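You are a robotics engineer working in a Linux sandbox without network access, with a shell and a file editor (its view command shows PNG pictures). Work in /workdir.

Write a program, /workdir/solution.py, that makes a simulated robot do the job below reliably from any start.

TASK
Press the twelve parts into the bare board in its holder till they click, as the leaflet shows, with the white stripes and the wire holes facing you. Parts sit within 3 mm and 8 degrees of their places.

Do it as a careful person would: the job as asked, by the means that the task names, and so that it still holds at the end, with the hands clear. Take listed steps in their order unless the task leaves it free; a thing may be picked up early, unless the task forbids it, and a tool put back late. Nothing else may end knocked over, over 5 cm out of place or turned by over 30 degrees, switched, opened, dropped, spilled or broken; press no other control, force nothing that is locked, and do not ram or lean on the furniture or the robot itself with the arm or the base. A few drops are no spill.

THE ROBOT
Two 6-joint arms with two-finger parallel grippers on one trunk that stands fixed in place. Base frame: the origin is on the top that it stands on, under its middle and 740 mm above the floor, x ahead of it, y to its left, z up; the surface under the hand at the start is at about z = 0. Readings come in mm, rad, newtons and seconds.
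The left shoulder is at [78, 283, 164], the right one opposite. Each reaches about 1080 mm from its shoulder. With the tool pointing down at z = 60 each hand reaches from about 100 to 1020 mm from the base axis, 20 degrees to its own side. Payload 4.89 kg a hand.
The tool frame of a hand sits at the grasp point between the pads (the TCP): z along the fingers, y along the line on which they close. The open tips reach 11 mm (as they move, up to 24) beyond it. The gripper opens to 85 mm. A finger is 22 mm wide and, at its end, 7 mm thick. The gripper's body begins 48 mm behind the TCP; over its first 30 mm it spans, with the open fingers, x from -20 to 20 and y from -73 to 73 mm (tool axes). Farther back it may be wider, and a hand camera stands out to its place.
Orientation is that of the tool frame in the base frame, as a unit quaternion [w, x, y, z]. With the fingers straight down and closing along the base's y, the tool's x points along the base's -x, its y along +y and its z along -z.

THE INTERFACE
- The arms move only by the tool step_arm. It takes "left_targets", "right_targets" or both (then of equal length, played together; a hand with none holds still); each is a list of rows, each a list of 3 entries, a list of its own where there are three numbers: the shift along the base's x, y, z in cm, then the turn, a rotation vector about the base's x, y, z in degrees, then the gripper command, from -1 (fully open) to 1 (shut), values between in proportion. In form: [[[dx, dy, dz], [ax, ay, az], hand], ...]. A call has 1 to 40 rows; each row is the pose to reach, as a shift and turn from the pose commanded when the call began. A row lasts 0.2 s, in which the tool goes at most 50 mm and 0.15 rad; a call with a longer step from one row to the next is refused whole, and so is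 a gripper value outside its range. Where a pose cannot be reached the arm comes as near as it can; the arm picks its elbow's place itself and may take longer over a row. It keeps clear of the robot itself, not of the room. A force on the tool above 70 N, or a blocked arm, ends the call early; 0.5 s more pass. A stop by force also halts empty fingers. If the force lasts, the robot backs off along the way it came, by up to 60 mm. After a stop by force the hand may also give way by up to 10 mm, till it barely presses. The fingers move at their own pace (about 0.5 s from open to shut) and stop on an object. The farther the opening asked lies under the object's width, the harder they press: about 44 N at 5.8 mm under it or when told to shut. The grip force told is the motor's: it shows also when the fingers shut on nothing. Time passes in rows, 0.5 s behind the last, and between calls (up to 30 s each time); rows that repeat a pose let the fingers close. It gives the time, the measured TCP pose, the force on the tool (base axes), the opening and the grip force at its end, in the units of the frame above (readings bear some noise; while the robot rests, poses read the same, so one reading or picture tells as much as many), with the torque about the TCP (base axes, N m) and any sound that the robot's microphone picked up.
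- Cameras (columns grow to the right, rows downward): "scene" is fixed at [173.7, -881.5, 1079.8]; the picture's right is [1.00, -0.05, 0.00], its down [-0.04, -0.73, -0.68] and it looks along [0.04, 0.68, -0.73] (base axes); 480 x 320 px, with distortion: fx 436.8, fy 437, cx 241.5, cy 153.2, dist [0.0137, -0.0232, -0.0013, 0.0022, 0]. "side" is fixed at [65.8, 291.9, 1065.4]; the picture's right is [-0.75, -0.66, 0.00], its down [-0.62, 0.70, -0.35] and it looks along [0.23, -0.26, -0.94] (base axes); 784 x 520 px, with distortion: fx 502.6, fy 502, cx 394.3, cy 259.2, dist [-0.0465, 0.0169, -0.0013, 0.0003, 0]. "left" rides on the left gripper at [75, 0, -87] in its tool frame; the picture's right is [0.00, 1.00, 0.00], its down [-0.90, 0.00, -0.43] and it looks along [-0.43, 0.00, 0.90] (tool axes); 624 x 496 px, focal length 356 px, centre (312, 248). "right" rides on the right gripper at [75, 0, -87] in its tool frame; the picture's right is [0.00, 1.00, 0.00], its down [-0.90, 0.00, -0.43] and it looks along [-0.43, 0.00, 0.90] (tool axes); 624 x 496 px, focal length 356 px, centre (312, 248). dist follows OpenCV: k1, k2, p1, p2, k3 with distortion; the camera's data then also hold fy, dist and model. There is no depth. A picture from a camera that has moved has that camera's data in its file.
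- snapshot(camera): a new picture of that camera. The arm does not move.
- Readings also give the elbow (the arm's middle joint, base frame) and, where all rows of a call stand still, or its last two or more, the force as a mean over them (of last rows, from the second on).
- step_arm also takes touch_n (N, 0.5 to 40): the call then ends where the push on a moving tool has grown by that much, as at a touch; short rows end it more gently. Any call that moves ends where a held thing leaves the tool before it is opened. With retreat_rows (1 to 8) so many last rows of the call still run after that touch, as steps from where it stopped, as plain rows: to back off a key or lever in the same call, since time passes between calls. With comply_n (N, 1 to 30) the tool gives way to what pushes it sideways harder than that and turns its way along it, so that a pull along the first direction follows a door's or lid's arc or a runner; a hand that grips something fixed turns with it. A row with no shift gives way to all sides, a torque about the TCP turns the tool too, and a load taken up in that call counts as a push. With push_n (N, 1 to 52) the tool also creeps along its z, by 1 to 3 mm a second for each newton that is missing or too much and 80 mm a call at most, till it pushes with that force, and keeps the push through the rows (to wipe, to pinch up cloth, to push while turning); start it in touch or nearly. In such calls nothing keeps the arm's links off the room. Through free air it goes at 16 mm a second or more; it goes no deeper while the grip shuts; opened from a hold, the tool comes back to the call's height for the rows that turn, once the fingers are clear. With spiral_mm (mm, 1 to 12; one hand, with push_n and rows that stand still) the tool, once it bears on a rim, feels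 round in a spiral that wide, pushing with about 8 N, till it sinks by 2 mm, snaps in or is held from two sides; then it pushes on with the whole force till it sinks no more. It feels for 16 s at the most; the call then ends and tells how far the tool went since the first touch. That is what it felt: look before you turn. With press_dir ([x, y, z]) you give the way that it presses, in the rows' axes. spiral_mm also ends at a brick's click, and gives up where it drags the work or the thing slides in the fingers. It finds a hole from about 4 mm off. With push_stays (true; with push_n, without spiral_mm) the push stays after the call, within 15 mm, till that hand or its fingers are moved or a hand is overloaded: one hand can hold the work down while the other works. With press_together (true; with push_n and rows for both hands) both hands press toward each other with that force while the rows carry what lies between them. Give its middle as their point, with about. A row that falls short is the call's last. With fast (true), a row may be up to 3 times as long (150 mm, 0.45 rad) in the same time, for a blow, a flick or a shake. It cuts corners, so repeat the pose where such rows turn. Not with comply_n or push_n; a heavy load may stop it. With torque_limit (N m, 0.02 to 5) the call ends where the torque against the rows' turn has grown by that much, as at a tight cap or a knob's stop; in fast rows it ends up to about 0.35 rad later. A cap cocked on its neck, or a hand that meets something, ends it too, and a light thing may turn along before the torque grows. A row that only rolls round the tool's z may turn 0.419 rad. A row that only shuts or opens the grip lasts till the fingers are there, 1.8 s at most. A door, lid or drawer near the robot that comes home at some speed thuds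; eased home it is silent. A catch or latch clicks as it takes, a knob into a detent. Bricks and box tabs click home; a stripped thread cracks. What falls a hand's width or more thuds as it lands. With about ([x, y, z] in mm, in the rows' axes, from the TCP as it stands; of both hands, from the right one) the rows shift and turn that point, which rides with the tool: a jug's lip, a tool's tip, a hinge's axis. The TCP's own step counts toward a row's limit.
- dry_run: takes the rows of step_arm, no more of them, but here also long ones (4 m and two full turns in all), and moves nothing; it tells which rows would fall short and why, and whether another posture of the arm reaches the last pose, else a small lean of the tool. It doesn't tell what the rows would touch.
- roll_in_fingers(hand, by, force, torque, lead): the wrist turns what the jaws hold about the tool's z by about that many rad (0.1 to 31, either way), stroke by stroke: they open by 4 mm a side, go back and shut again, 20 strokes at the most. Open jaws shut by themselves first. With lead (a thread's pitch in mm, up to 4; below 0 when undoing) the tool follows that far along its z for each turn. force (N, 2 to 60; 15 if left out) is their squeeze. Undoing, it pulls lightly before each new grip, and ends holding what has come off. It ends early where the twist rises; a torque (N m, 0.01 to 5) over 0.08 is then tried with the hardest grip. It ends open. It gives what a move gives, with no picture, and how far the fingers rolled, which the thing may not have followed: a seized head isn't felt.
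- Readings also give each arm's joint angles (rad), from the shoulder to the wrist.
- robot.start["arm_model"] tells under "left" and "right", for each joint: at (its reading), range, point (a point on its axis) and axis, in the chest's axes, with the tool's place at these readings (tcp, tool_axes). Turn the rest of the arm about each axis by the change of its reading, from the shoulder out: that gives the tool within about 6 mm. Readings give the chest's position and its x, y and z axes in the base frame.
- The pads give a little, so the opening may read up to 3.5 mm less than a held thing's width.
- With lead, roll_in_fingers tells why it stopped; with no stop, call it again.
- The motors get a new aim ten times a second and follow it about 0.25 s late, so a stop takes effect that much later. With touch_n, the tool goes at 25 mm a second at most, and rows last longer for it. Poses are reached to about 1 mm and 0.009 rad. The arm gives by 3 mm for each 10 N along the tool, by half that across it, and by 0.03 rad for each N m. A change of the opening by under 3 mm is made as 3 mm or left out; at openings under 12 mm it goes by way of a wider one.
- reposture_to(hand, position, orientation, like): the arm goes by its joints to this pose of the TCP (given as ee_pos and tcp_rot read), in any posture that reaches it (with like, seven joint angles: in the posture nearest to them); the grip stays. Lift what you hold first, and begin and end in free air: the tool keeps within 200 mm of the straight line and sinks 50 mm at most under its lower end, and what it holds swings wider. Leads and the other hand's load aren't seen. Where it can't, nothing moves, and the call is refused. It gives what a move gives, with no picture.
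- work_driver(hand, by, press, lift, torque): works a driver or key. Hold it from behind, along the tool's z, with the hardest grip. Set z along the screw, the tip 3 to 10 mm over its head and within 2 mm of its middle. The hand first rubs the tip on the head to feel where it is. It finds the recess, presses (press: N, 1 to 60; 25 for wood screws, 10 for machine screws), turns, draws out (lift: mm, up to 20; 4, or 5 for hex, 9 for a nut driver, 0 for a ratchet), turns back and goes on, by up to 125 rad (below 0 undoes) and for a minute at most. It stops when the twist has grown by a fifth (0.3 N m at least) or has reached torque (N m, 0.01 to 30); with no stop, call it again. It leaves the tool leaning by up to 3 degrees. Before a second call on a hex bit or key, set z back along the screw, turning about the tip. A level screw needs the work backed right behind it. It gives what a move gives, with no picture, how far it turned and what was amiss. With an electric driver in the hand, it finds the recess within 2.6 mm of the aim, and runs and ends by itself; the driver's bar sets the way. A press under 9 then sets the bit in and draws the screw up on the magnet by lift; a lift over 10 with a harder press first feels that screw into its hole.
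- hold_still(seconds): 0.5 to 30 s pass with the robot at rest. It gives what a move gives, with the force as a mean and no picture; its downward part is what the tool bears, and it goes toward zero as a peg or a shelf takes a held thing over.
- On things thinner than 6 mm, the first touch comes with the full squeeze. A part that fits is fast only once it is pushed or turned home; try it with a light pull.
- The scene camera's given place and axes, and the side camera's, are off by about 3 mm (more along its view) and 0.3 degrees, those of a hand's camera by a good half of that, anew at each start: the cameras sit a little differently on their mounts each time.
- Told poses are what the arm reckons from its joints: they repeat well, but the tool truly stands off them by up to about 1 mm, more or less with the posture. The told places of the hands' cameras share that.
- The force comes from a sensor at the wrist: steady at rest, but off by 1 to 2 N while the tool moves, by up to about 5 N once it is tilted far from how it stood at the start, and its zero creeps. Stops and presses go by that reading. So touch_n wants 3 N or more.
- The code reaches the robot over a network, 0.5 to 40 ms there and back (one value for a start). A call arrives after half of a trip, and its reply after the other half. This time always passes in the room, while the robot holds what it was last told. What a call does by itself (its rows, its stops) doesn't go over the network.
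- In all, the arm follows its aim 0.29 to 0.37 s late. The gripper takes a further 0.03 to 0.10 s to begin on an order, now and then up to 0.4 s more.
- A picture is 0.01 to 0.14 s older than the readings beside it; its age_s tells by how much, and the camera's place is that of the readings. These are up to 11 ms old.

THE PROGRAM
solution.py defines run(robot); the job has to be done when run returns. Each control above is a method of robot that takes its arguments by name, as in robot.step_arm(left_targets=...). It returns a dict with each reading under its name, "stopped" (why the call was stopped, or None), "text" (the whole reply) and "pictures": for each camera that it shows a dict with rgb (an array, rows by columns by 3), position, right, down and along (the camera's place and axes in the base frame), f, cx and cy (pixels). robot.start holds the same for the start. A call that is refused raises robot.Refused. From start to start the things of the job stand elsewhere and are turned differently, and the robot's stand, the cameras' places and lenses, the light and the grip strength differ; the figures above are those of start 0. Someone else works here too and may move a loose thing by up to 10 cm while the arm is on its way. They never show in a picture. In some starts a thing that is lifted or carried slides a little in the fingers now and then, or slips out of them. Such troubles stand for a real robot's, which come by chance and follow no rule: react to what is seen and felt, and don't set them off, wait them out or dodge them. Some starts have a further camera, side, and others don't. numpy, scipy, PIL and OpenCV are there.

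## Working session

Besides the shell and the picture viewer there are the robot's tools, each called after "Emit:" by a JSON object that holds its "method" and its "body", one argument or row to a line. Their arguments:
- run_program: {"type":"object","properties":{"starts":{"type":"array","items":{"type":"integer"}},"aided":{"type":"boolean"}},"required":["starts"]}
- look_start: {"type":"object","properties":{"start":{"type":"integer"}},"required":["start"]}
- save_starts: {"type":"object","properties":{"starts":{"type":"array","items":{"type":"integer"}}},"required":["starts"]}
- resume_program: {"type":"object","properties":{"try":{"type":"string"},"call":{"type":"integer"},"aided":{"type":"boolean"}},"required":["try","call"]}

Start 0 reads:
time_s: 0.0
left_ee_pos: [527.8, 346.4, 318.2]
left_tcp_rot: [0.0, 0.0, 1.0, 0.0]
left_wrist_force: [0.0, 0.0, 0.0]
left_wrist_torque: [0.0, 0.0, 0.0]
left_opening: 85.3
left_finger_force: 0.1
left_joint angles: [-0.131, -0.087, 0.0, 1.726, 1.639, 1.571, -0.131]
left_elbow: [24.0, 407.9, 587.0]
right_ee_pos: [527.7, -189.6, 315.0]
right_tcp_rot: [0.0, 0.001, 1.0, 0.001]
right_wrist_force: [0.0, 0.0, 0.0]
right_wrist_torque: [0.0, 0.0, 0.0]
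right_opening: 85.3
right_finger_force: 0.1
right_joint angles: [0.197, 0.03, 0.0, 1.621, 1.653, 1.569, 0.199]
right_elbow: [71.2, -411.0, 589.1]
chest position: [-0.1, 0.0, 164.0]
chest axes: [[1.0, 0.0, 0.0], [0.0, 1.0, 0.0], [0.0, 0.0, 1.0]]
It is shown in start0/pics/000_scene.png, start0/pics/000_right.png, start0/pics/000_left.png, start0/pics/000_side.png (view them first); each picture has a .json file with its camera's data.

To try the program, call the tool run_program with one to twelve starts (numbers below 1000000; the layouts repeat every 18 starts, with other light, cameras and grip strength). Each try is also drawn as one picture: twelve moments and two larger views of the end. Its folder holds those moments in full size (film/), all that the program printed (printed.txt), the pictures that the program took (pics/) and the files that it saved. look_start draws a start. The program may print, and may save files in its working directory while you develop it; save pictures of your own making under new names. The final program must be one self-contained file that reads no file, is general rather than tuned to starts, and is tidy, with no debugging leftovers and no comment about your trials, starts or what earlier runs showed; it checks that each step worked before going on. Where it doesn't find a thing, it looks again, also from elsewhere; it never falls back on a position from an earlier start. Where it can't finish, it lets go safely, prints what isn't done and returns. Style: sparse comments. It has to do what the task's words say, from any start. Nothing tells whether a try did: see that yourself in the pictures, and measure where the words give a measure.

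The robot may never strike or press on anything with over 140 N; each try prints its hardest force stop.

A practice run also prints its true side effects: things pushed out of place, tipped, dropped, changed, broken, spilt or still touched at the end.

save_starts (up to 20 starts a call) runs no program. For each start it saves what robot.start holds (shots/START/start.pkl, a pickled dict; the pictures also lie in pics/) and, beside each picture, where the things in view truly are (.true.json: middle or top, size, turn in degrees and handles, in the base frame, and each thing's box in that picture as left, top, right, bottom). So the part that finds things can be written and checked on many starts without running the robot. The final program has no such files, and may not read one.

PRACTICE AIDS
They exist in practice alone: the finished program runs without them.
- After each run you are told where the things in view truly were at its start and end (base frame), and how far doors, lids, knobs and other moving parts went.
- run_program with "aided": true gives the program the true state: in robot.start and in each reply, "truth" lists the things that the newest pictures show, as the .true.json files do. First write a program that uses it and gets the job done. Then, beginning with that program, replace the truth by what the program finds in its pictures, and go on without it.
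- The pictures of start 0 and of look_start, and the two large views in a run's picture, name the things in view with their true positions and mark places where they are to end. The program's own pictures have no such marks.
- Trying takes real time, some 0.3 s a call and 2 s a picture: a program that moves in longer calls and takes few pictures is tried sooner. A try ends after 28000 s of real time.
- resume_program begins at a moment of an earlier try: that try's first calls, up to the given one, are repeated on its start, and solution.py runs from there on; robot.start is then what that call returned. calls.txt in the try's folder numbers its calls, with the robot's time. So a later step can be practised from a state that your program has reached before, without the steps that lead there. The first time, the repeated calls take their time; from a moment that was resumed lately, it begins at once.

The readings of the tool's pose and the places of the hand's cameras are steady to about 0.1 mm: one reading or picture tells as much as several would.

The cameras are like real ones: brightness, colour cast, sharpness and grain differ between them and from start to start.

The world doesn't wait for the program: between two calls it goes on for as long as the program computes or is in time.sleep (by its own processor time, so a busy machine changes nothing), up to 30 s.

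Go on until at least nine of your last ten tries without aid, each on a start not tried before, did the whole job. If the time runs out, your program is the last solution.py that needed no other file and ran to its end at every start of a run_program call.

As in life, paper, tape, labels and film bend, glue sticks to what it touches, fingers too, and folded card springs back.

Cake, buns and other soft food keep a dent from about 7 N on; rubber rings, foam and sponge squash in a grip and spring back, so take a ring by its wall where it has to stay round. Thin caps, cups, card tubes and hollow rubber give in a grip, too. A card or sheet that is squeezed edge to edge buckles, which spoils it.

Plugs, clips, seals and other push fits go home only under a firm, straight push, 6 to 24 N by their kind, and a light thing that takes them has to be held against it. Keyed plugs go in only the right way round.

```bash
cd /workdir; ls -laR . | head -50; cat start0/pics/*.json; nproc; free -g; python3 -V; pip list 2>/dev/null
```

```text
.:
total 16
drwxr-xr-x  4 agent agent 4096 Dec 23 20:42 .
drwxr-xr-x 22 root  root  4096 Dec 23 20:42 ..
drwxr-xr-x  2 agent agent 4096 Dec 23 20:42 pics
drwxr-xr-x  3 agent agent 4096 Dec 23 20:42 start0

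./pics:
total 8
drwxr-xr-x 2 agent agent 4096 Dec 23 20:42 .
drwxr-xr-x 4 agent agent 4096 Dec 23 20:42 ..

./start0:
total 12
drwxr-xr-x 3 agent agent 4096 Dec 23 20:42 .
drwxr-xr-x 4 agent agent 4096 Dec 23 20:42 ..
drwxr-xr-x 2 agent agent 4096 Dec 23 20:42 pics

./start0/pics:
total 1496
drwxr-xr-x 2 agent agent   4096 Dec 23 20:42 .
drwxr-xr-x 3 agent agent   4096 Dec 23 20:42 ..
-rw-r--r-- 1 agent agent    192 Jan  1  1970 000_left.json
-rw-r--r-- 1 agent agent 353269 Jan  1  1970 000_left.png
-rw-r--r-- 1 agent agent    190 Jan  1  1970 000_right.json
-rw-r--r-- 1 agent agent 373132 Jan  1  1970 000_right.png
-rw-r--r-- 1 agent agent    273 Jan  1  1970 000_scene.json
-rw-r--r-- 1 agent agent 230864 Jan  1  1970 000_scene.png
-rw-r--r-- 1 agent agent    275 Jan  1  1970 000_side.json
-rw-r--r-- 1 agent agent 537164 Jan  1  1970 000_side.png
{"position": [452.1, 345.8, 405.4], "right": [0.0004, 1.0, 0.0005], "down": [0.9034, -0.0005, 0.4289], "along": [0.4289, 0.0003, -0.9034], "f": 355.6, "cx": 312.0, "cy": 248.0, "age_s": 0.028}{"position": [452.9, -190.2, 403.4], "right": [0.002, 1.0, 0.0016], "down": [0.903, -0.0025, 0.4296], "along": [0.4296, 0.0006, -0.903], "f": 355.6, "cx": 312.0, "cy": 248.0, "age_s": 0.041}{"position": [173.7, -881.5, 1079.8], "right": [0.9985, -0.0542, 0.0], "down": [-0.0398, -0.7322, -0.68], "along": [0.0369, 0.679, -0.7332], "f": 436.8, "cx": 241.5, "cy": 153.2, "fy": 437.0, "dist": [0.0137, -0.0232, -0.0013, 0.0022, 0], "model": "radial", "age_s": 0.019}{"position": [65.8, 291.9, 1065.4], "right": [-0.7499, -0.6616, 0.0], "down": [-0.6202, 0.7031, -0.3479], "along": [0.2301, -0.2609, -0.9375], "f": 502.6, "cx": 394.3, "cy": 259.2, "fy": 502.0, "dist": [-0.0465, 0.0169, -0.0013, 0.0003, 0], "model": "radial", "age_s": 0.039}2
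               total        used        free      shared  buff/cache   available
Mem:               3           0           3           0           0           3
Swap:              0           0           0
Python 3.13.15
```

View /workdir/start0/pics/000_scene.png

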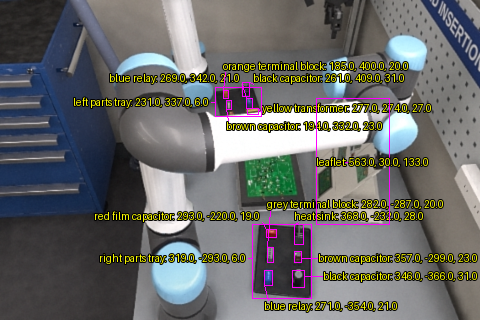

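View /workdir/start0/pics/000_right.png

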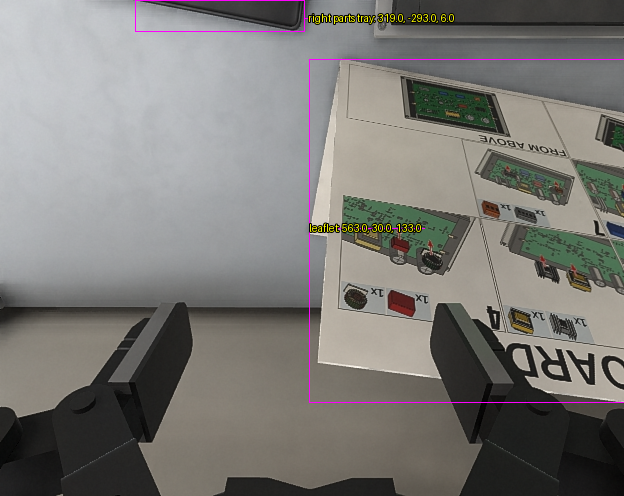

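View /workdir/start0/pics/000_left.png

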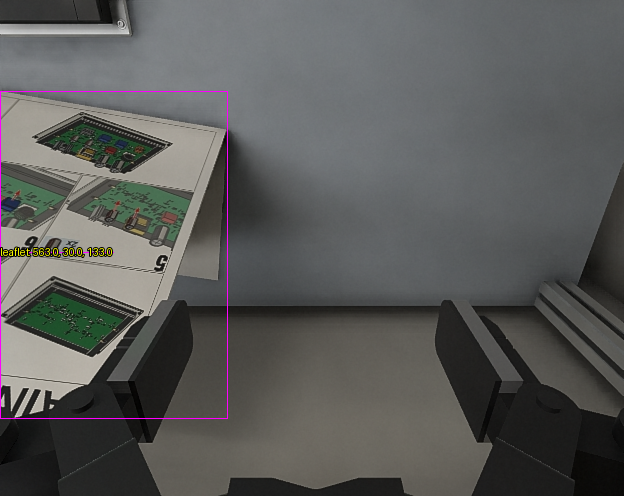

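View /workdir/start0/pics/000_side.png

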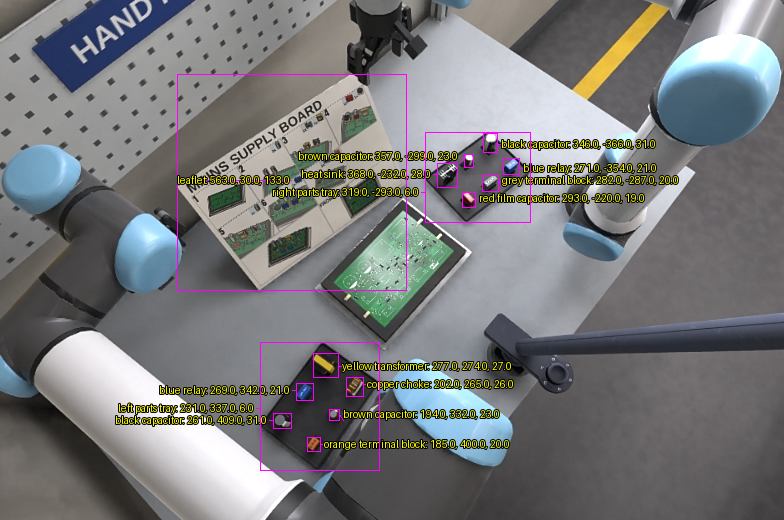

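Emit:
{"method": "save_starts", "body": {
  "starts": [0,1,2,3,4,5,6,7,8,9,10,11,12,13,14,15,16,17]
}}

```text
shots/0: start.pkl, pics/000_scene.true.json, pics/000_right.true.json, pics/000_left.true.json, pics/000_side.true.json
shots/1: start.pkl, pics/000_scene.true.json, pics/000_right.true.json, pics/000_left.true.json, pics/000_side.true.json
shots/2: start.pkl, pics/000_scene.true.json, pics/000_right.true.json, pics/000_left.true.json, pics/000_side.true.json
shots/3: start.pkl, pics/000_scene.true.json, pics/000_right.true.json, pics/000_left.true.json, pics/000_side.true.json
shots/4: start.pkl, pics/000_scene.true.json, pics/000_right.true.json, pics/000_left.true.json, pics/000_side.true.json
shots/5: start.pkl, pics/000_scene.true.json, pics/000_right.true.json, pics/000_left.true.json, pics/000_side.true.json
shots/6: start.pkl, pics/000_scene.true.json, pics/000_right.true.json, pics/000_left.true.json, pics/000_side.true.json
shots/7: start.pkl, pics/000_scene.true.json, pics/000_right.true.json, pics/000_left.true.json, pics/000_side.true.json
shots/8: start.pkl, pics/000_scene.true.json, pics/000_right.true.json, pics/000_left.true.json, pics/000_side.true.json
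shots/9: start.pkl, pics/000_scene.true.json, pics/000_right.true.json, pics/000_left.true.json, pics/000_side.true.json
shots/10: start.pkl, pics/000_scene.true.json, pics/000_right.true.json, pics/000_left.true.json, pics/000_side.true.json
shots/11: start.pkl, pics/000_scene.true.json, pics/000_right.true.json, pics/000_left.true.json, pics/000_side.true.json
shots/12: start.pkl, pics/000_scene.true.json, pics/000_right.true.json, pics/000_left.true.json, pics/000_side.true.json
shots/13: start.pkl, pics/000_scene.true.json, pics/000_right.true.json, pics/000_left.true.json, pics/000_side.true.json
shots/14: start.pkl, pics/000_scene.true.json, pics/000_right.true.json, pics/000_left.true.json, pics/000_side.true.json
shots/15: start.pkl, pics/000_scene.true.json, pics/000_right.true.json, pics/000_left.true.json, pics/000_side.true.json
shots/16: start.pkl, pics/000_scene.true.json, pics/000_right.true.json, pics/000_left.true.json, pics/000_side.true.json
shots/17: start.pkl, pics/000_scene.true.json, pics/000_right.true.json, pics/000_left.true.json, pics/000_side.true.json
```

```bash
cd /workdir; ls -R shots | head -40; python3 -c "
import numpy, scipy, cv2, PIL
print(numpy.__version__, scipy.__version__, cv2.__version__, PIL.__version__)"; python3 -c "import matplotlib; print('mpl')"; python3 -c "import sklearn"; python3 -c "import torch"; which gcc g++ cc
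```

```text
shots:
0
1
10
11
12
13
14
15
16
17
2
3
4
5
6
7
8
9

shots/0:
pics
start.pkl

shots/0/pics:
000_left.json
000_left.png
000_left.true.json
000_right.json
000_right.png
000_right.true.json
000_scene.json
000_scene.png
000_scene.true.json
000_side.json
000_side.png
000_side.true.json

shots/1:
pics
2.3.5 1.16.1 4.12.0 12.3.0Traceback (most recent call last):
  File "<string>", line 1, in <module>
    import matplotlib; print('mpl')
    ^^^^^^^^^^^^^^^^^
ModuleNotFoundError: No module named 'matplotlib'
Traceback (most recent call last):
  File "<string>", line 1, in <module>
    import sklearn
ModuleNotFoundError: No module named 'sklearn'
Traceback (most recent call last):
  File "<string>", line 1, in <module>
    import torch
ModuleNotFoundError: No module named 'torch'
which: no gcc in (/usr/local/sbin:/usr/local/bin:/usr/sbin:/usr/bin:/sbin:/bin)
which: no g++ in (/usr/local/sbin:/usr/local/bin:/usr/sbin:/usr/bin:/sbin:/bin)
which: no cc in (/usr/local/sbin:/usr/local/bin:/usr/sbin:/usr/bin:/sbin:/bin)
```

```bash
cd /workdir; cat shots/0/pics/000_side.true.json; echo; cat shots/0/pics/000_scene.true.json; echo; python3 -c "
import pickle
d=pickle.load(open('shots/0/start.pkl','rb'))
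for k,v in d.items():
    if k!='pictures': print(k, v)
for k,v in d['pictures'].items(): print(k, {a:(b if a!='rgb' else b.shape) for a,b in v.items()})
"
```

```text
{"time_s": 0.0, "things": [{"name": "black capacitor", "centre": [261.0, 409.0, 31.0], "size": [27.0, 27.0, 49.0], "yaw": -83.0, "tilt": 0, "foot_top_z": [7.0, 56.0], "box": [273, 413, 291, 428]}, {"name": "black capacitor", "centre": [346.0, -366.0, 31.0], "size": [27.0, 27.0, 49.0], "yaw": 171.0, "tilt": 0, "foot_top_z": [7.0, 56.0], "box": [483, 133, 497, 152]}, {"name": "yellow transformer", "centre": [277.0, 274.0, 27.0], "size": [42.0, 34.0, 40.0], "yaw": 7.0, "tilt": 0, "foot_top_z": [7.0, 47.0], "box": [313, 353, 338, 377]}, {"name": "heat sink", "centre": [368.0, -232.0, 28.0], "size": [42.0, 20.0, 42.0], "yaw": -99.0, "tilt": 0, "foot_top_z": [7.0, 49.0], "box": [437, 163, 457, 187]}, {"name": "copper choke", "centre": [202.0, 265.0, 26.0], "size": [32.0, 20.0, 40.0], "yaw": -83.0, "tilt": 0, "foot_top_z": [7.0, 46.0], "box": [346, 377, 363, 396]}, {"name": "red film capacitor", "centre": [293.0, -220.0, 19.0], "size": [27.0, 13.0, 26.0], "yaw": -9.0, "tilt": 0, "foot_top_z": [7.0, 32.0], "box": [462, 192, 475, 207]}, {"name": "brown capacitor", "centre": [194.0, 332.0, 23.0], "size": [18.0, 18.0, 32.0], "yaw": 7.0, "tilt": 0, "foot_top_z": [7.0, 39.0], "box": [329, 409, 339, 420]}, {"name": "brown capacitor", "centre": [357.0, -299.0, 23.0], "size": [18.0, 18.0, 32.0], "yaw": -99.0, "tilt": 0, "foot_top_z": [7.0, 39.0], "box": [464, 154, 473, 167]}, {"name": "blue relay", "centre": [269.0, 342.0, 21.0], "size": [29.0, 16.0, 28.0], "yaw": -83.0, "tilt": 0, "foot_top_z": [7.0, 35.0], "box": [296, 383, 313, 400]}, {"name": "blue relay", "centre": [271.0, -354.0, 21.0], "size": [29.0, 16.0, 28.0],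 "yaw": -99.0, "tilt": 0, "foot_top_z": [7.0, 35.0], "box": [503, 158, 519, 174]}, {"name": "orange terminal block", "centre": [185.0, 400.0, 20.0], "size": [20.0, 14.0, 26.0], "yaw": -83.0, "tilt": 0, "foot_top_z": [7.0, 33.0], "box": [307, 437, 320, 451]}, {"name": "grey terminal block", "centre": [282.0, -287.0, 20.0], "size": [33.0, 14.0, 26.0], "yaw": -99.0, "tilt": 0, "foot_top_z": [7.0, 33.0], "box": [482, 175, 498, 191]}, {"name": "leaflet", "centre": [563.0, 30.0, 133.0], "size": [420.0, 193.0, 265.0], "yaw": -99.0, "tilt": 0, "foot_top_z": [0.0, 265.0], "box": [177, 74, 406, 290]}, {"name": "right parts tray", "centre": [319.0, -293.0, 6.0], "size": [210.0, 150.0, 11.0], "yaw": -99.0, "tilt": 0, "foot_top_z": [0.0, 11.0], "box": [425, 132, 530, 222]}, {"name": "left parts tray", "centre": [231.0, 337.0, 6.0], "size": [210.0, 150.0, 11.0], "yaw": -83.0, "tilt": 0, "foot_top_z": [0.0, 11.0], "box": [260, 342, 379, 470]}]}
{"time_s": 0.0, "things": [{"name": "black capacitor", "centre": [261.0, 409.0, 31.0], "size": [27.0, 27.0, 49.0], "yaw": -83.0, "tilt": 0, "foot_top_z": [7.0, 56.0], "box": [242, 82, 249, 96]}, {"name": "black capacitor", "centre": [346.0, -366.0, 31.0], "size": [27.0, 27.0, 49.0], "yaw": 171.0, "tilt": 0, "foot_top_z": [7.0, 56.0], "box": [292, 270, 304, 287]}, {"name": "yellow transformer", "centre": [277.0, 274.0, 27.0], "size": [42.0, 34.0, 40.0], "yaw": 7.0, "tilt": 0, "foot_top_z": [7.0, 47.0], "box": [247, 108, 258, 114]}, {"name": "heat sink", "centre": [368.0, -232.0, 28.0], "size": [42.0, 20.0, 42.0], "yaw": -99.0, "tilt": 0, "foot_top_z": [7.0, 49.0], "box": [294, 224, 303, 244]}, {"name": "copper choke", "centre": [202.0, 265.0, 26.0], "size": [32.0, 20.0, 40.0], "yaw": -83.0, "tilt": 0, "foot_top_z": [7.0, 46.0]}, {"name": "red film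 capacitor", "centre": [293.0, -220.0, 19.0], "size": [27.0, 13.0, 26.0], "yaw": -9.0, "tilt": 0, "foot_top_z": [7.0, 32.0], "box": [266, 229, 276, 237]}, {"name": "brown capacitor", "centre": [194.0, 332.0, 23.0], "size": [18.0, 18.0, 32.0], "yaw": 7.0, "tilt": 0, "foot_top_z": [7.0, 39.0], "box": [226, 100, 231, 109]}, {"name": "brown capacitor", "centre": [357.0, -299.0, 23.0], "size": [18.0, 18.0, 32.0], "yaw": -99.0, "tilt": 0, "foot_top_z": [7.0, 39.0], "box": [294, 251, 301, 262]}, {"name": "blue relay", "centre": [269.0, 342.0, 21.0], "size": [29.0, 16.0, 28.0], "yaw": -83.0, "tilt": 0, "foot_top_z": [7.0, 35.0], "box": [246, 98, 252, 108]}, {"name": "blue relay", "centre": [271.0, -354.0, 21.0], "size": [29.0, 16.0, 28.0], "yaw": -99.0, "tilt": 0, "foot_top_z": [7.0, 35.0], "box": [264, 270, 272, 285]}, {"name": "orange terminal block", "centre": [185.0, 400.0, 20.0], "size": [20.0, 14.0, 26.0], "yaw": -83.0, "tilt": 0, "foot_top_z": [7.0, 33.0], "box": [223, 90, 228, 98]}, {"name": "grey terminal block", "centre": [282.0, -287.0, 20.0], "size": [33.0, 14.0, 26.0], "yaw": -99.0, "tilt": 0, "foot_top_z": [7.0, 33.0], "box": [267, 247, 273, 262]}, {"name": "leaflet", "centre": [563.0, 30.0, 133.0], "size": [420.0, 193.0, 265.0], "yaw": -99.0, "tilt": 0, "foot_top_z": [0.0, 265.0], "box": [316, 98, 389, 224]}, {"name": "right parts tray", "centre": [319.0, -293.0, 6.0], "size": [210.0, 150.0, 11.0], "yaw": -99.0, "tilt": 0, "foot_top_z": [0.0, 11.0], "box": [252, 224, 311, 298]}, {"name": "left parts tray", "centre": [231.0, 337.0, 6.0], "size": [210.0, 150.0, 11.0], "yaw": -83.0, "tilt": 0, "foot_top_z": [0.0, 11.0], "box": [215, 87, 261, 116]}]}
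stopped None
text time_s: 0.0
left_ee_pos: [527.8, 346.4, 318.2]
left_tcp_rot: [0.0, 0.0, 1.0, 0.0]
left_wrist_force: [0.0, 0.0, 0.0]
left_wrist_torque: [0.0, 0.0, 0.0]
left_opening: 85.3
left_finger_force: 0.1
left_joint angles: [-0.131, -0.087, 0.0, 1.726, 1.639, 1.571, -0.131]
left_elbow: [24.0, 407.9, 587.0]
right_ee_pos: [527.7, -189.6, 315.0]
right_tcp_rot: [0.0, 0.001, 1.0, 0.001]
right_wrist_force: [0.0, 0.0, 0.0]
right_wrist_torque: [0.0, 0.0, 0.0]
right_opening: 85.3
right_finger_force: 0.1
right_joint angles: [0.197, 0.03, 0.0, 1.621, 1.653, 1.569, 0.199]
right_elbow: [71.2, -411.0, 589.1]
chest position: [-0.1, 0.0, 164.0]
chest axes: [[1.0, 0.0, 0.0], [0.0, 1.0, 0.0], [0.0, 0.0, 1.0]]
time_s 0.0
left_ee_pos [527.8, 346.4, 318.2]
left_tcp_rot [0.0, 0.0, 1.0, 0.0]
left_wrist_force [0.0, 0.0, 0.0]
left_wrist_torque [0.0, 0.0, 0.0]
left_opening 85.3
left_finger_force 0.1
left_joint angles [-0.131, -0.087, 0.0, 1.726, 1.639, 1.571, -0.131]
left_elbow [24.0, 407.9, 587.0]
right_ee_pos [527.7, -189.6, 315.0]
right_tcp_rot [0.0, 0.001, 1.0, 0.001]
right_wrist_force [0.0, 0.0, 0.0]
right_wrist_torque [0.0, 0.0, 0.0]
right_opening 85.3
right_finger_force 0.1
right_joint angles [0.197, 0.03, 0.0, 1.621, 1.653, 1.569, 0.199]
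right_elbow [71.2, -411.0, 589.1]
chest position [-0.1, 0.0, 164.0]
chest axes [[1.0, 0.0, 0.0], [0.0, 1.0, 0.0], [0.0, 0.0, 1.0]]
arm_model {'left': {'at': [-0.1309, -0.08692, 0.0, 1.72683, 1.63956, 1.57062, -0.13073], 'range': [[-2.96706, 2.96706], [-1.65806, 1.95477], [0.0, 0.0], [0.03491, 2.86234], [-1.15192, 4.76475], [-2.96706, 2.96706], [-3.05433, 3.05433]], 'point': [[60.0, 420.0, 0.0], [78.0, 283.2, 0.0], [78.0, 283.2, 0.0], [24.3, 408.2, 423.4], [412.1, 459.3, 396.3], [428.6, 333.4, 396.3], [527.7, 346.4, 296.3]], 'axis': [[0.0, 0.0, -1.0], [-0.1305, 0.9914, 0.0], [0.0, 0.0, 0.0], [-0.1305, 0.9914, 0.0], [0.1305, -0.9914, 0.0], [0.9914, 0.1305, -0.0004], [0.0004, 0.0002, 1.0]], 'slides': [False, False, False, False, False, False, False], 'tcp': [527.7, 346.4, 154.2], 'tool_axes': [[-1.0, -0.0002, 0.0004], [-0.0002, 1.0, -0.0002], [-0.0004, -0.0002, -1.0]]}, 'right': {'at': [0.19722, 0.03054, 0.0, 1.62141, 1.6523, 1.56992, 0.19879], 'range': [[-2.96706, 2.96706], [-1.65806, 1.95477], [0.0, 0.0], [0.03491, 2.86234], [-1.15192, 4.76475], [-2.96706, 2.96706], [-3.05433, 3.05433]], 'point': [[60.0, -420.0, 0.0], [33.0, -284.7, 0.0], [33.0, -284.7, 0.0], [71.3, -410.6, 424.8], [454.5, -334.1, 393.1], [429.6, -209.5, 393.1], [527.7, -189.8, 293.1]], 'axis': [[0.0, 0.0, 1.0], [-0.1959, 0.9806, 0.0], [0.0, 0.0, 0.0], [-0.1959, 0.9806, 0.0], [0.1959, -0.9806, 0.0], [-0.9806, -0.1959, -0.0004], [0.0002, 0.0009, -1.0]], 'slides': [False, False, False, False, False, False, False], 'tcp': [527.7, -189.7, 151.1], 'tool_axes': [[-1.0, 0.0017, -0.0002], [0.0017, 1.0, 0.0009], [0.0002, 0.0009, -1.0]]}}
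scene {'position': array([ 173.7, -881.5, 1079.8]), 'right': array([ 0.9985, -0.0542,  0.    ]), 'down': array([-0.0398, -0.7322, -0.68  ]), 'along': array([ 0.0369,  0.679 , -0.7332]), 'f': 436.8, 'cx': 241.5, 'cy': 153.2, 'fy': 437.0, 'dist': array([ 0.0137, -0.0232, -0.0013,  0.0022,  0.    ]), 'model': 'radial', 'age_s': 0.019, 'rgb': (320, 480, 3)}
right {'position': array([ 452.9, -190.2,  403.4]), 'right': array([0.002 , 1.    , 0.0016]), 'down': array([ 0.903 , -0.0025,  0.4296]), 'along': array([ 4.296e-01,  6.000e-04, -9.030e-01]), 'f': 355.6, 'cx': 312.0, 'cy': 248.0, 'age_s': 0.041, 'rgb': (496, 624, 3)}
left {'position': array([452.1, 345.8, 405.4]), 'right': array([4.e-04, 1.e+00, 5.e-04]), 'down': array([ 9.034e-01, -5.000e-04,  4.289e-01]), 'along': array([ 4.289e-01,  3.000e-04, -9.034e-01]), 'f': 355.6, 'cx': 312.0, 'cy': 248.0, 'age_s': 0.028, 'rgb': (496, 624, 3)}
side {'position': array([  65.8,  291.9, 1065.4]), 'right': array([-0.7499, -0.6616,  0.    ]), 'down': array([-0.6202,  0.7031, -0.3479]), 'along': array([ 0.2301, -0.2609, -0.9375]), 'f': 502.6, 'cx': 394.3, 'cy': 259.2, 'fy': 502.0, 'dist': array([-0.0465,  0.0169, -0.0013,  0.0003,  0.    ]), 'model': 'radial', 'age_s': 0.039, 'rgb': (520, 784, 3)}
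```

```bash
cd /workdir; mkdir -p tmp; python3 -c "
import cv2, numpy as np
for cam in ['side','scene']:
  ims=[cv2.imread(f'shots/{i}/pics/000_{cam}.png') for i in range(18)]
  print([im.shape for im in ims])
  ims=[cv2.resize(im,(600,400)) for im in ims]
  for k in range(2):
    cv2.imwrite(f'tmp/{cam}{k}.png',np.vstack([np.hstack(ims[k*9+r*3:k*9+r*3+3]) for r in range(3)]))
"
```

```text
[(520, 784, 3), (520, 784, 3), (520, 784, 3), (520, 784, 3), (520, 784, 3), (520, 784, 3), (520, 784, 3), (520, 784, 3), (520, 784, 3), (520, 784, 3), (520, 784, 3), (520, 784, 3), (520, 784, 3), (520, 784, 3), (520, 784, 3), (520, 784, 3), (520, 784, 3), (520, 784, 3)]
[(320, 480, 3), (320, 480, 3), (320, 480, 3), (320, 480, 3), (320, 480, 3), (320, 480, 3), (320, 480, 3), (320, 480, 3), (320, 480, 3), (320, 480, 3), (320, 480, 3), (320, 480, 3), (320, 480, 3), (320, 480, 3), (320, 480, 3), (320, 480, 3), (320, 480, 3), (320, 480, 3)]
```

View /workdir/tmp/side0.png

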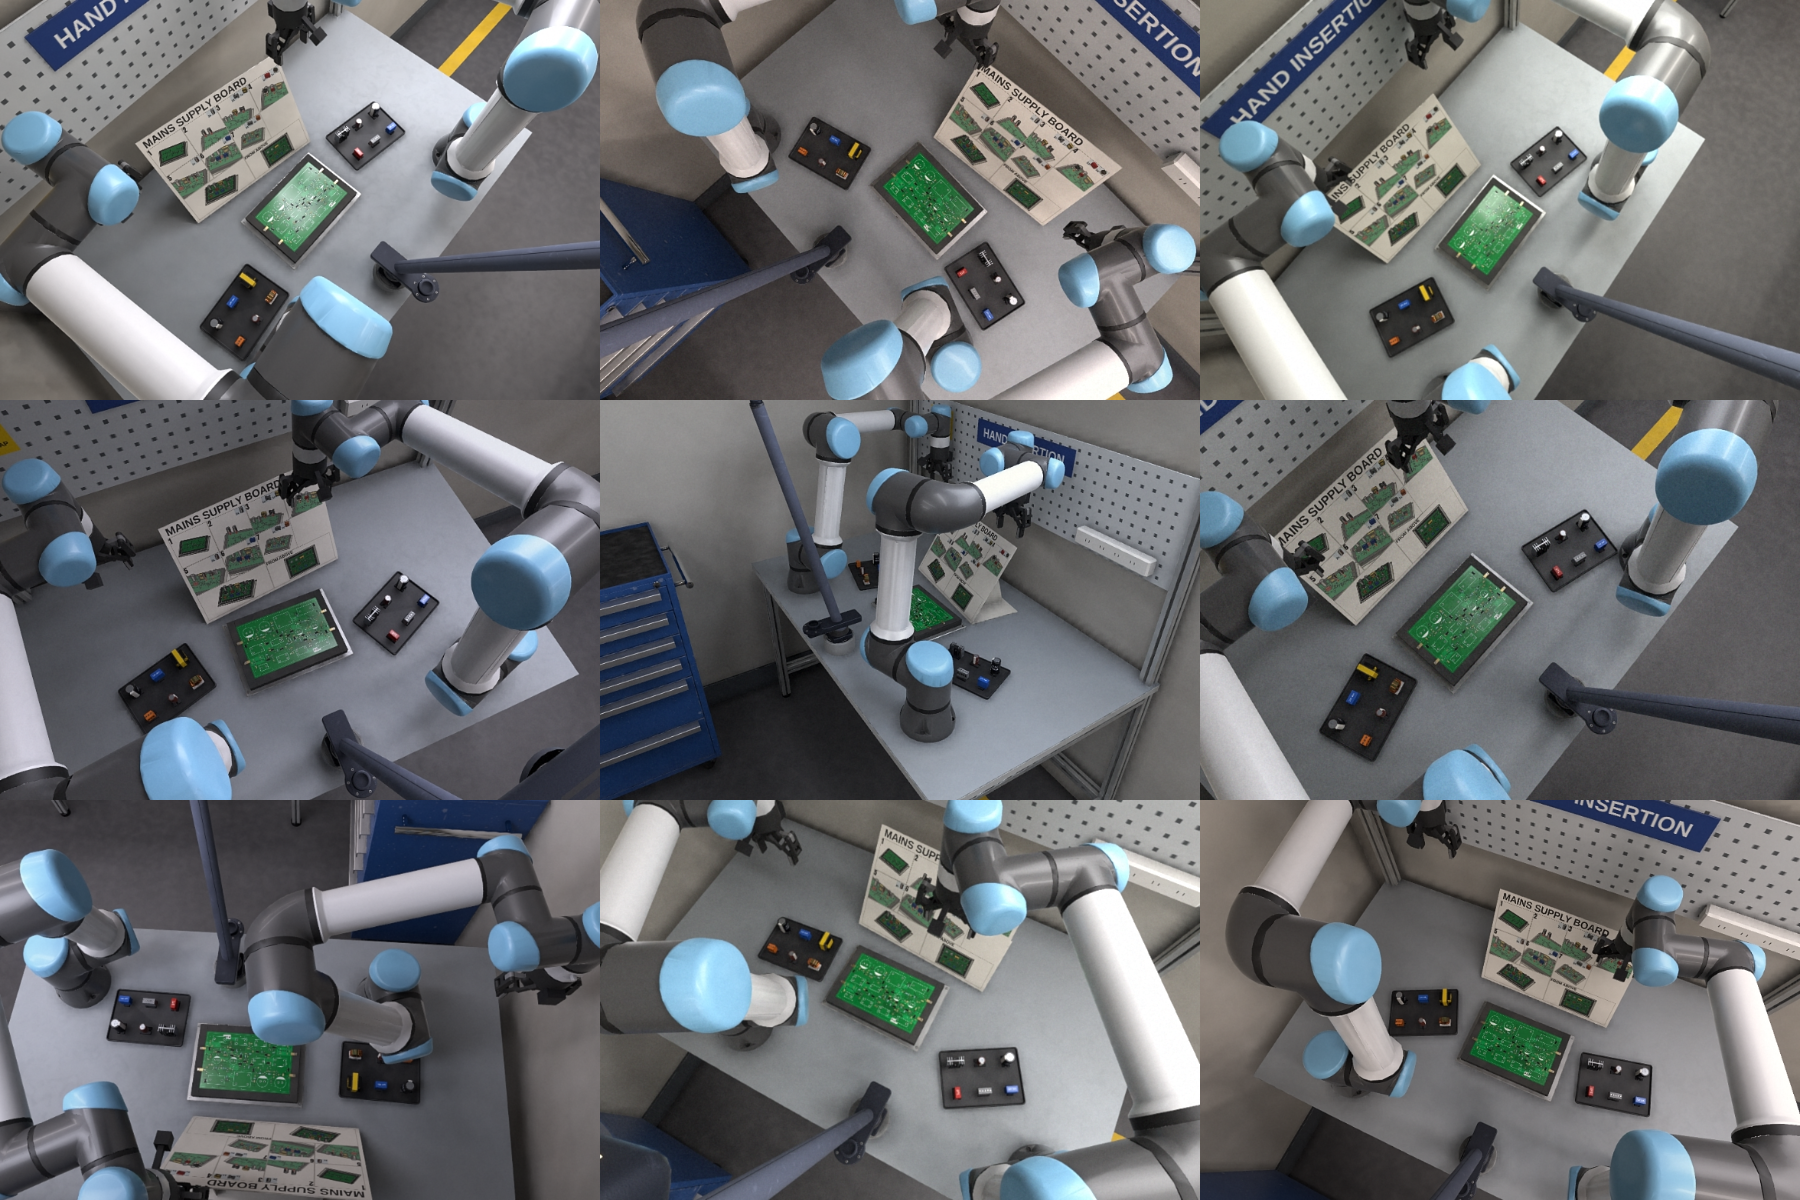

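View /workdir/tmp/side1.png

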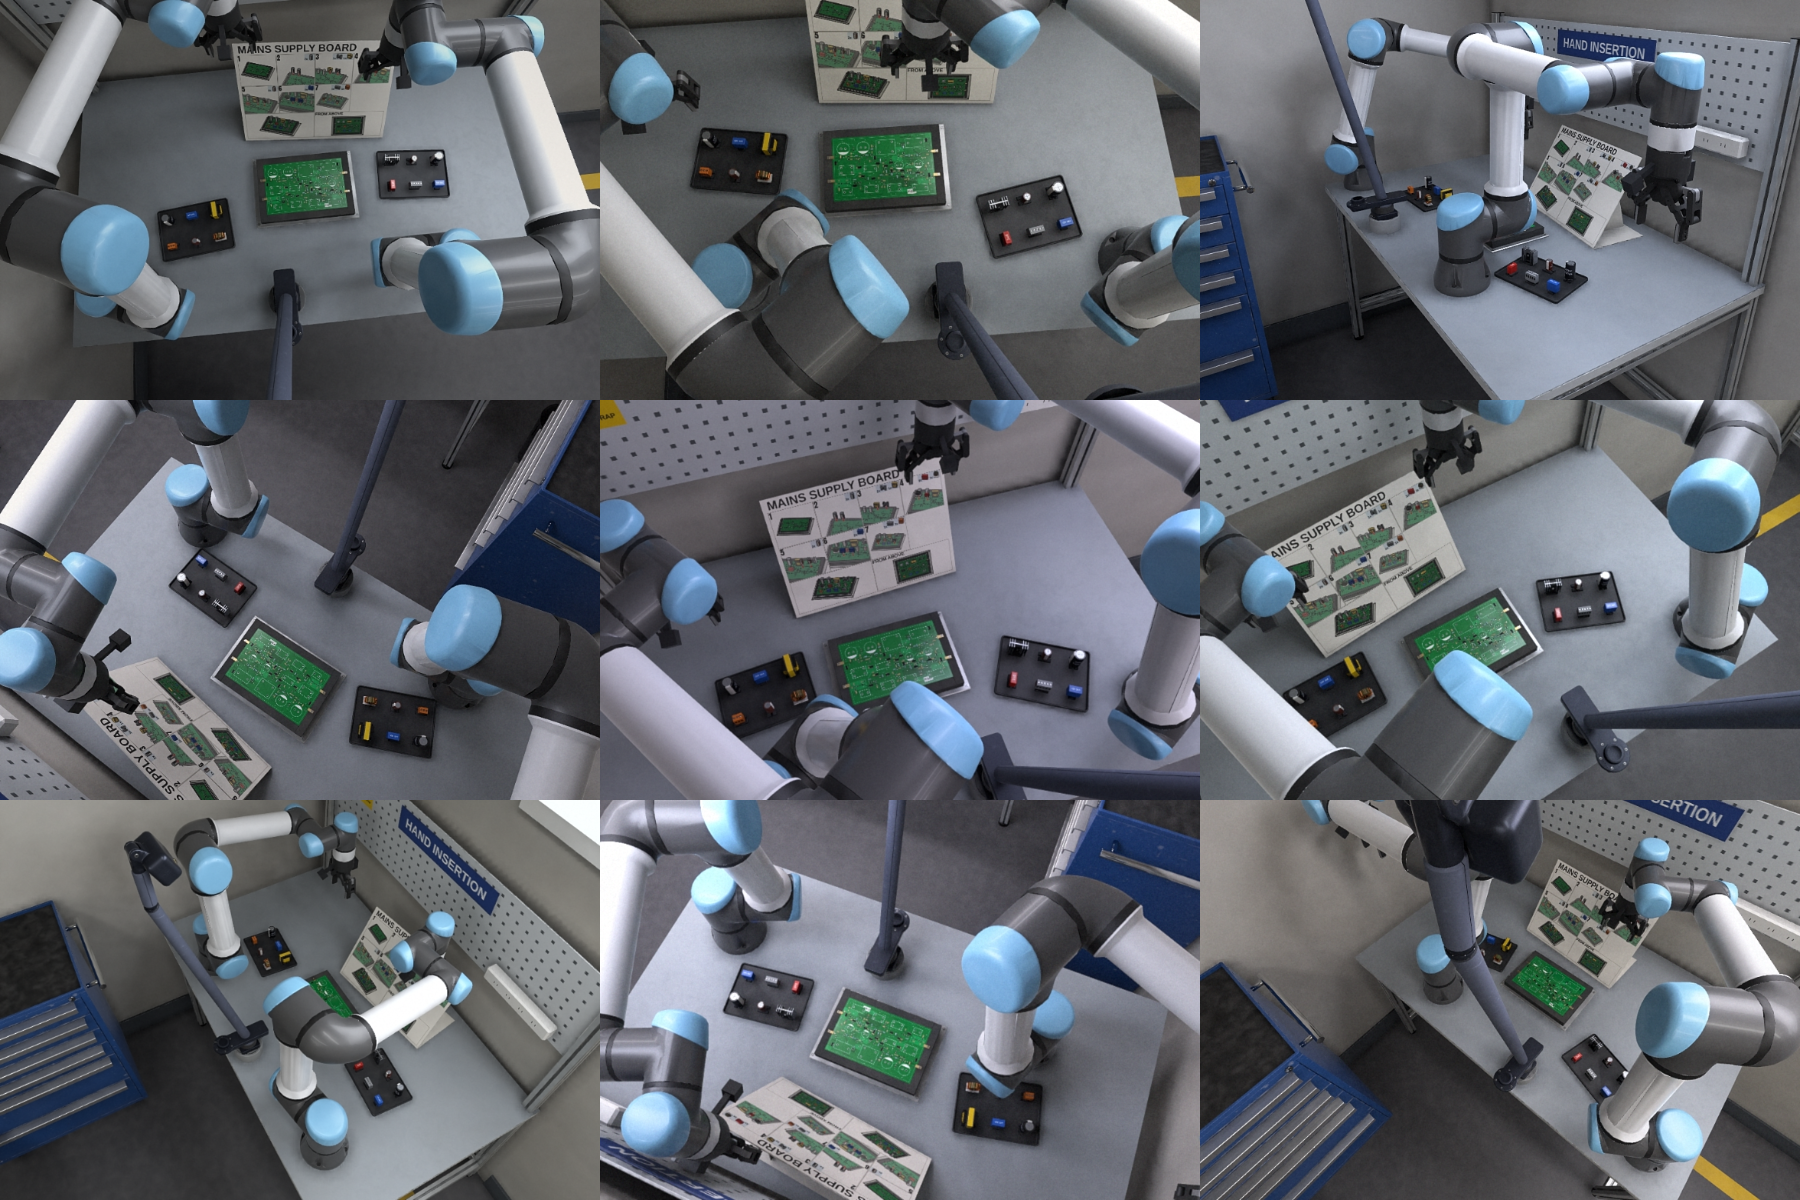

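```bash
cd /workdir; python3 -c "
import json,glob,pickle
for i in range(18):
    th={}
    for f in sorted(glob.glob(f'shots/{i}/pics/*.true.json')):
        for t in json.load(open(f))['things']:
            th[(t['name'],tuple(t['centre']))]=t
    d=pickle.load(open(f'shots/{i}/start.pkl','rb'))
    print('start',i,len(th), d['left_ee_pos'],d['right_ee_pos'],d['chest position'])
    s=''
    for k,t in sorted(th.items()):
        if i<3 or 'tray' in k[0] or 'leaf' in k[0] or not any(w in k[0] for w in ['capac','relay','block','sink','choke','transf']):
            print('   ',t['name'],t['centre'],t['size'],t['yaw'])
"
```

```text
start 0 15 [527.8, 346.4, 318.2] [527.7, -189.6, 315.0] [-0.1, 0.0, 164.0]
    black capacitor [261.0, 409.0, 31.0] [27.0, 27.0, 49.0] -83.0
    black capacitor [346.0, -366.0, 31.0] [27.0, 27.0, 49.0] 171.0
    blue relay [269.0, 342.0, 21.0] [29.0, 16.0, 28.0] -83.0
    blue relay [271.0, -354.0, 21.0] [29.0, 16.0, 28.0] -99.0
    brown capacitor [194.0, 332.0, 23.0] [18.0, 18.0, 32.0] 7.0
    brown capacitor [357.0, -299.0, 23.0] [18.0, 18.0, 32.0] -99.0
    copper choke [202.0, 265.0, 26.0] [32.0, 20.0, 40.0] -83.0
    grey terminal block [282.0, -287.0, 20.0] [33.0, 14.0, 26.0] -99.0
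    heat sink [368.0, -232.0, 28.0] [42.0, 20.0, 42.0] -99.0
    leaflet [563.0, 30.0, 133.0] [420.0, 193.0, 265.0] -99.0
    left parts tray [231.0, 337.0, 6.0] [210.0, 150.0, 11.0] -83.0
    orange terminal block [185.0, 400.0, 20.0] [20.0, 14.0, 26.0] -83.0
    red film capacitor [293.0, -220.0, 19.0] [27.0, 13.0, 26.0] -9.0
    right parts tray [319.0, -293.0, 6.0] [210.0, 150.0, 11.0] -99.0
    yellow transformer [277.0, 274.0, 27.0] [42.0, 34.0, 40.0] 7.0
start 1 14 [553.3, 89.2, 325.3] [448.5, -419.6, 259.0] [0.1, 0.0, 163.9]
    black capacitor [204.0, 300.0, 31.0] [27.0, 27.0, 49.0] -72.0
    black capacitor [281.0, -449.0, 31.0] [27.0, 27.0, 49.0] 169.0
    blue relay [206.0, -434.0, 21.0] [29.0, 16.0, 28.0] -101.0
    blue relay [225.0, 235.0, 21.0] [29.0, 16.0, 28.0] -72.0
    brown capacitor [152.0, 212.0, 23.0] [18.0, 18.0, 32.0] 18.0
    brown capacitor [294.0, -383.0, 23.0] [18.0, 18.0, 32.0] -101.0
    copper choke [173.0, 148.0, 26.0] [32.0, 20.0, 40.0] -72.0
    grey terminal block [220.0, -368.0, 20.0] [33.0, 14.0, 26.0] -101.0
    heat sink [307.0, -316.0, 28.0] [42.0, 20.0, 42.0] -101.0
    leaflet [574.0, -151.0, 133.0] [420.0, 193.0, 265.0] -83.0
    orange terminal block [132.0, 277.0, 20.0] [20.0, 14.0, 26.0] -72.0
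    red film capacitor [233.0, -301.0, 19.0] [27.0, 13.0, 26.0] -11.0
    right parts tray [257.0, -375.0, 6.0] [210.0, 150.0, 11.0] -101.0
    yellow transformer [245.0, 171.0, 27.0] [42.0, 34.0, 40.0] 18.0
start 2 14 [534.8, 168.2, 343.4] [600.1, -258.0, 335.7] [0.1, -0.1, 164.0]
    black capacitor [271.0, -399.0, 31.0] [27.0, 27.0, 49.0] 167.0
    black capacitor [352.0, 356.0, 31.0] [27.0, 27.0, 49.0] -114.0
    blue relay [197.0, -381.0, 21.0] [29.0, 16.0, 28.0] -103.0
    blue relay [324.0, 294.0, 21.0] [29.0, 16.0, 28.0] -114.0
    brown capacitor [254.0, 325.0, 23.0] [18.0, 18.0, 32.0] -24.0
    brown capacitor [286.0, -333.0, 23.0] [18.0, 18.0, 32.0] -103.0
    copper choke [226.0, 263.0, 26.0] [32.0, 20.0, 40.0] -114.0
    grey terminal block [212.0, -315.0, 20.0] [33.0, 14.0, 26.0] -103.0
    heat sink [302.0, -266.0, 28.0] [42.0, 20.0, 42.0] -103.0
    leaflet [528.0, 22.0, 133.0] [420.0, 193.0, 265.0] -94.0
    left parts tray [289.0, 309.0, 6.0] [210.0, 150.0, 11.0] -114.0
    orange terminal block [282.0, 387.0, 20.0] [20.0, 14.0, 26.0] -114.0
    red film capacitor [228.0, -249.0, 19.0] [27.0, 13.0, 26.0] -13.0
    yellow transformer [296.0, 232.0, 27.0] [42.0, 34.0, 40.0] -24.0
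start 3 15 [492.7, 344.5, 302.3] [543.7, -137.8, 255.7] [0.0, -0.1, 164.0]
    leaflet [554.0, 8.0, 133.0] [420.0, 193.0, 265.0] -83.0
    left parts tray [303.0, 352.0, 6.0] [210.0, 150.0, 11.0] -73.0
    right parts tray [270.0, -291.0, 6.0] [210.0, 150.0, 11.0] -65.0
start 4 13 [649.0, 397.1, 305.9] [542.0, -146.8, 342.2] [-0.1, 0.2, 164.0]
    leaflet [560.0, 71.0, 133.0] [420.0, 193.0, 265.0] -97.0
start 5 14 [515.2, 221.7, 286.1] [542.1, -142.7, 294.8] [0.1, 0.1, 163.9]
    leaflet [599.0, -3.0, 133.0] [420.0, 193.0, 265.0] -89.0
    left parts tray [335.0, 320.0, 6.0] [210.0, 150.0, 11.0] -75.0
start 6 14 [151.0, 656.5, 327.4] [561.4, -3.1, 302.8] [0.1, 0.2, 164.1]
    leaflet [501.0, 153.0, 133.0] [420.0, 193.0, 265.0] -91.0
    left parts tray [260.0, 417.0, 6.0] [210.0, 150.0, 11.0] -92.0
start 7 15 [431.4, 474.9, 259.0] [388.5, 2.1, 344.0] [-0.1, -0.2, 163.9]
    leaflet [555.0, 84.0, 133.0] [420.0, 193.0, 265.0] -95.0
    left parts tray [326.0, 412.0, 6.0] [210.0, 150.0, 11.0] -85.0
    right parts tray [220.0, -207.0, 6.0] [210.0, 150.0, 11.0] -60.0
start 8 14 [647.9, 401.6, 321.2] [540.0, -154.4, 252.5] [0.1, -0.1, 163.9]
    leaflet [577.0, 1.0, 133.0] [420.0, 193.0, 265.0] -91.0
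    right parts tray [325.0, -280.0, 6.0] [210.0, 150.0, 11.0] -78.0
start 9 14 [557.4, 65.4, 340.4] [480.7, -289.3, 300.5] [-0.1, 0.1, 163.9]
    leaflet [559.0, -131.0, 133.0] [420.0, 193.0, 265.0] -94.0
    right parts tray [322.0, -406.0, 6.0] [210.0, 150.0, 11.0] -94.0
start 10 15 [349.9, 486.7, 311.0] [386.3, 35.2, 315.9] [-0.0, -0.0, 164.1]
    leaflet [570.0, 50.0, 133.0] [420.0, 193.0, 265.0] -94.0
    left parts tray [354.0, 455.0, 6.0] [210.0, 150.0, 11.0] -99.0
    right parts tray [178.0, -201.0, 6.0] [210.0, 150.0, 11.0] -80.0
start 11 14 [471.4, -57.3, 257.1] [208.0, -914.6, 326.3] [0.1, 0.0, 164.0]
    leaflet [588.0, -267.0, 133.0] [420.0, 193.0, 265.0] -95.0
    left parts tray [221.0, 152.0, 6.0] [210.0, 150.0, 11.0] -86.0
start 12 13 [641.1, 405.0, 268.1] [530.5, -181.9, 338.7] [-0.0, 0.0, 163.9]
    leaflet [571.0, -88.0, 133.0] [420.0, 193.0, 265.0] -98.0
start 13 14 [376.4, 482.9, 279.6] [560.0, -36.3, 327.7] [0.1, -0.0, 164.0]
    leaflet [602.0, 108.0, 133.0] [420.0, 193.0, 265.0] -88.0
    left parts tray [323.0, 416.0, 6.0] [210.0, 150.0, 11.0] -85.0
start 14 14 [467.3, 446.0, 261.6] [561.0, 9.8, 315.0] [0.2, 0.1, 164.1]
    leaflet [582.0, 244.0, 133.0] [420.0, 193.0, 265.0] -84.0
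    left parts tray [358.0, 460.0, 6.0] [210.0, 150.0, 11.0] -89.0
start 15 15 [535.3, 298.2, 265.7] [523.7, -201.0, 270.0] [0.1, -0.0, 163.9]
    leaflet [577.0, -57.0, 133.0] [420.0, 193.0, 265.0] -81.0
    left parts tray [261.0, 357.0, 6.0] [210.0, 150.0, 11.0] -95.0
    right parts tray [327.0, -316.0, 6.0] [210.0, 150.0, 11.0] -94.0
start 16 12 [348.7, 744.4, 337.9] [557.7, -58.6, 309.3] [-0.1, 0.1, 164.0]
    leaflet [501.0, 80.0, 133.0] [420.0, 193.0, 265.0] -96.0
start 17 14 [175.0, 804.0, 347.7] [474.6, 8.1, 257.9] [0.0, -0.1, 164.0]
    leaflet [567.0, 144.0, 133.0] [420.0, 193.0, 265.0] -94.0
    right parts tray [164.0, -193.0, 6.0] [210.0, 150.0, 11.0] -106.0
```

```bash
cd /workdir; cat > solution.py <<'EOF'
import numpy as np, pickle
from scipy.spatial.transform import Rotation as Rot

DOWN = Rot.from_quat([0, 1, 0, 0])

def rot(q):
    return Rot.from_quat([q[1], q[2], q[3], q[0]])

def run(robot):
    st = {'r': robot.start}
    def move(h, p, R, g=-1):
        r = st['r']
        p0 = np.array(r[h + '_ee_pos']); R0 = rot(r[h + '_tcp_rot'])
        d = np.array(p) - p0; rv = (R * R0.inv()).as_rotvec()
        n = int(max(np.linalg.norm(d) / 35, np.linalg.norm(rv) / 0.12)) + 1
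        rows = [[list(d * (i + 1) / n / 10), list(np.degrees(rv) * (i + 1) / n), g] for i in range(n)]
        rows += [rows[-1]] * 2
        st['r'] = robot.step_arm(**{h + '_targets': rows})
        print(st['r']['text'])
        print(list(st['r'].keys()), list(st['r']['pictures'].keys()))
    def look(h, cam, pitch, yaw=0):
        R = Rot.from_euler('z', yaw, degrees=True) * Rot.from_euler('y', 25.4 - pitch, degrees=True) * DOWN
        move(h, np.array(cam) - R.apply([75, 0, -87]), R)
        s = robot.snapshot(camera=h)
        print(s['text'], s.keys())
    move('right', [330, -190, 330], DOWN)
    move('left', [330, 346, 330], DOWN)
    look('right', [260, 30, 300], 62, -9)
    look('right', [330, -70, 290], 62, -9)
    look('right', [350, 130, 290], 62, -9)
    look('right', [330, -50, 200], 62, -9)
    look('right', [350, 120, 200], 62, -9)
    look('right', [290, 10, 280], 0)
    look('right', [290, 60, 200], 0)
    look('right', [290, -40, 200], 0)
    look('right', [319, -293, 250], 0)
    look('right', [200, -293, 190], 35)
    look('left', [231, 337, 250], 0)
    look('left', [140, 337, 190], 30)
EOF
```

```text
(no output)
```

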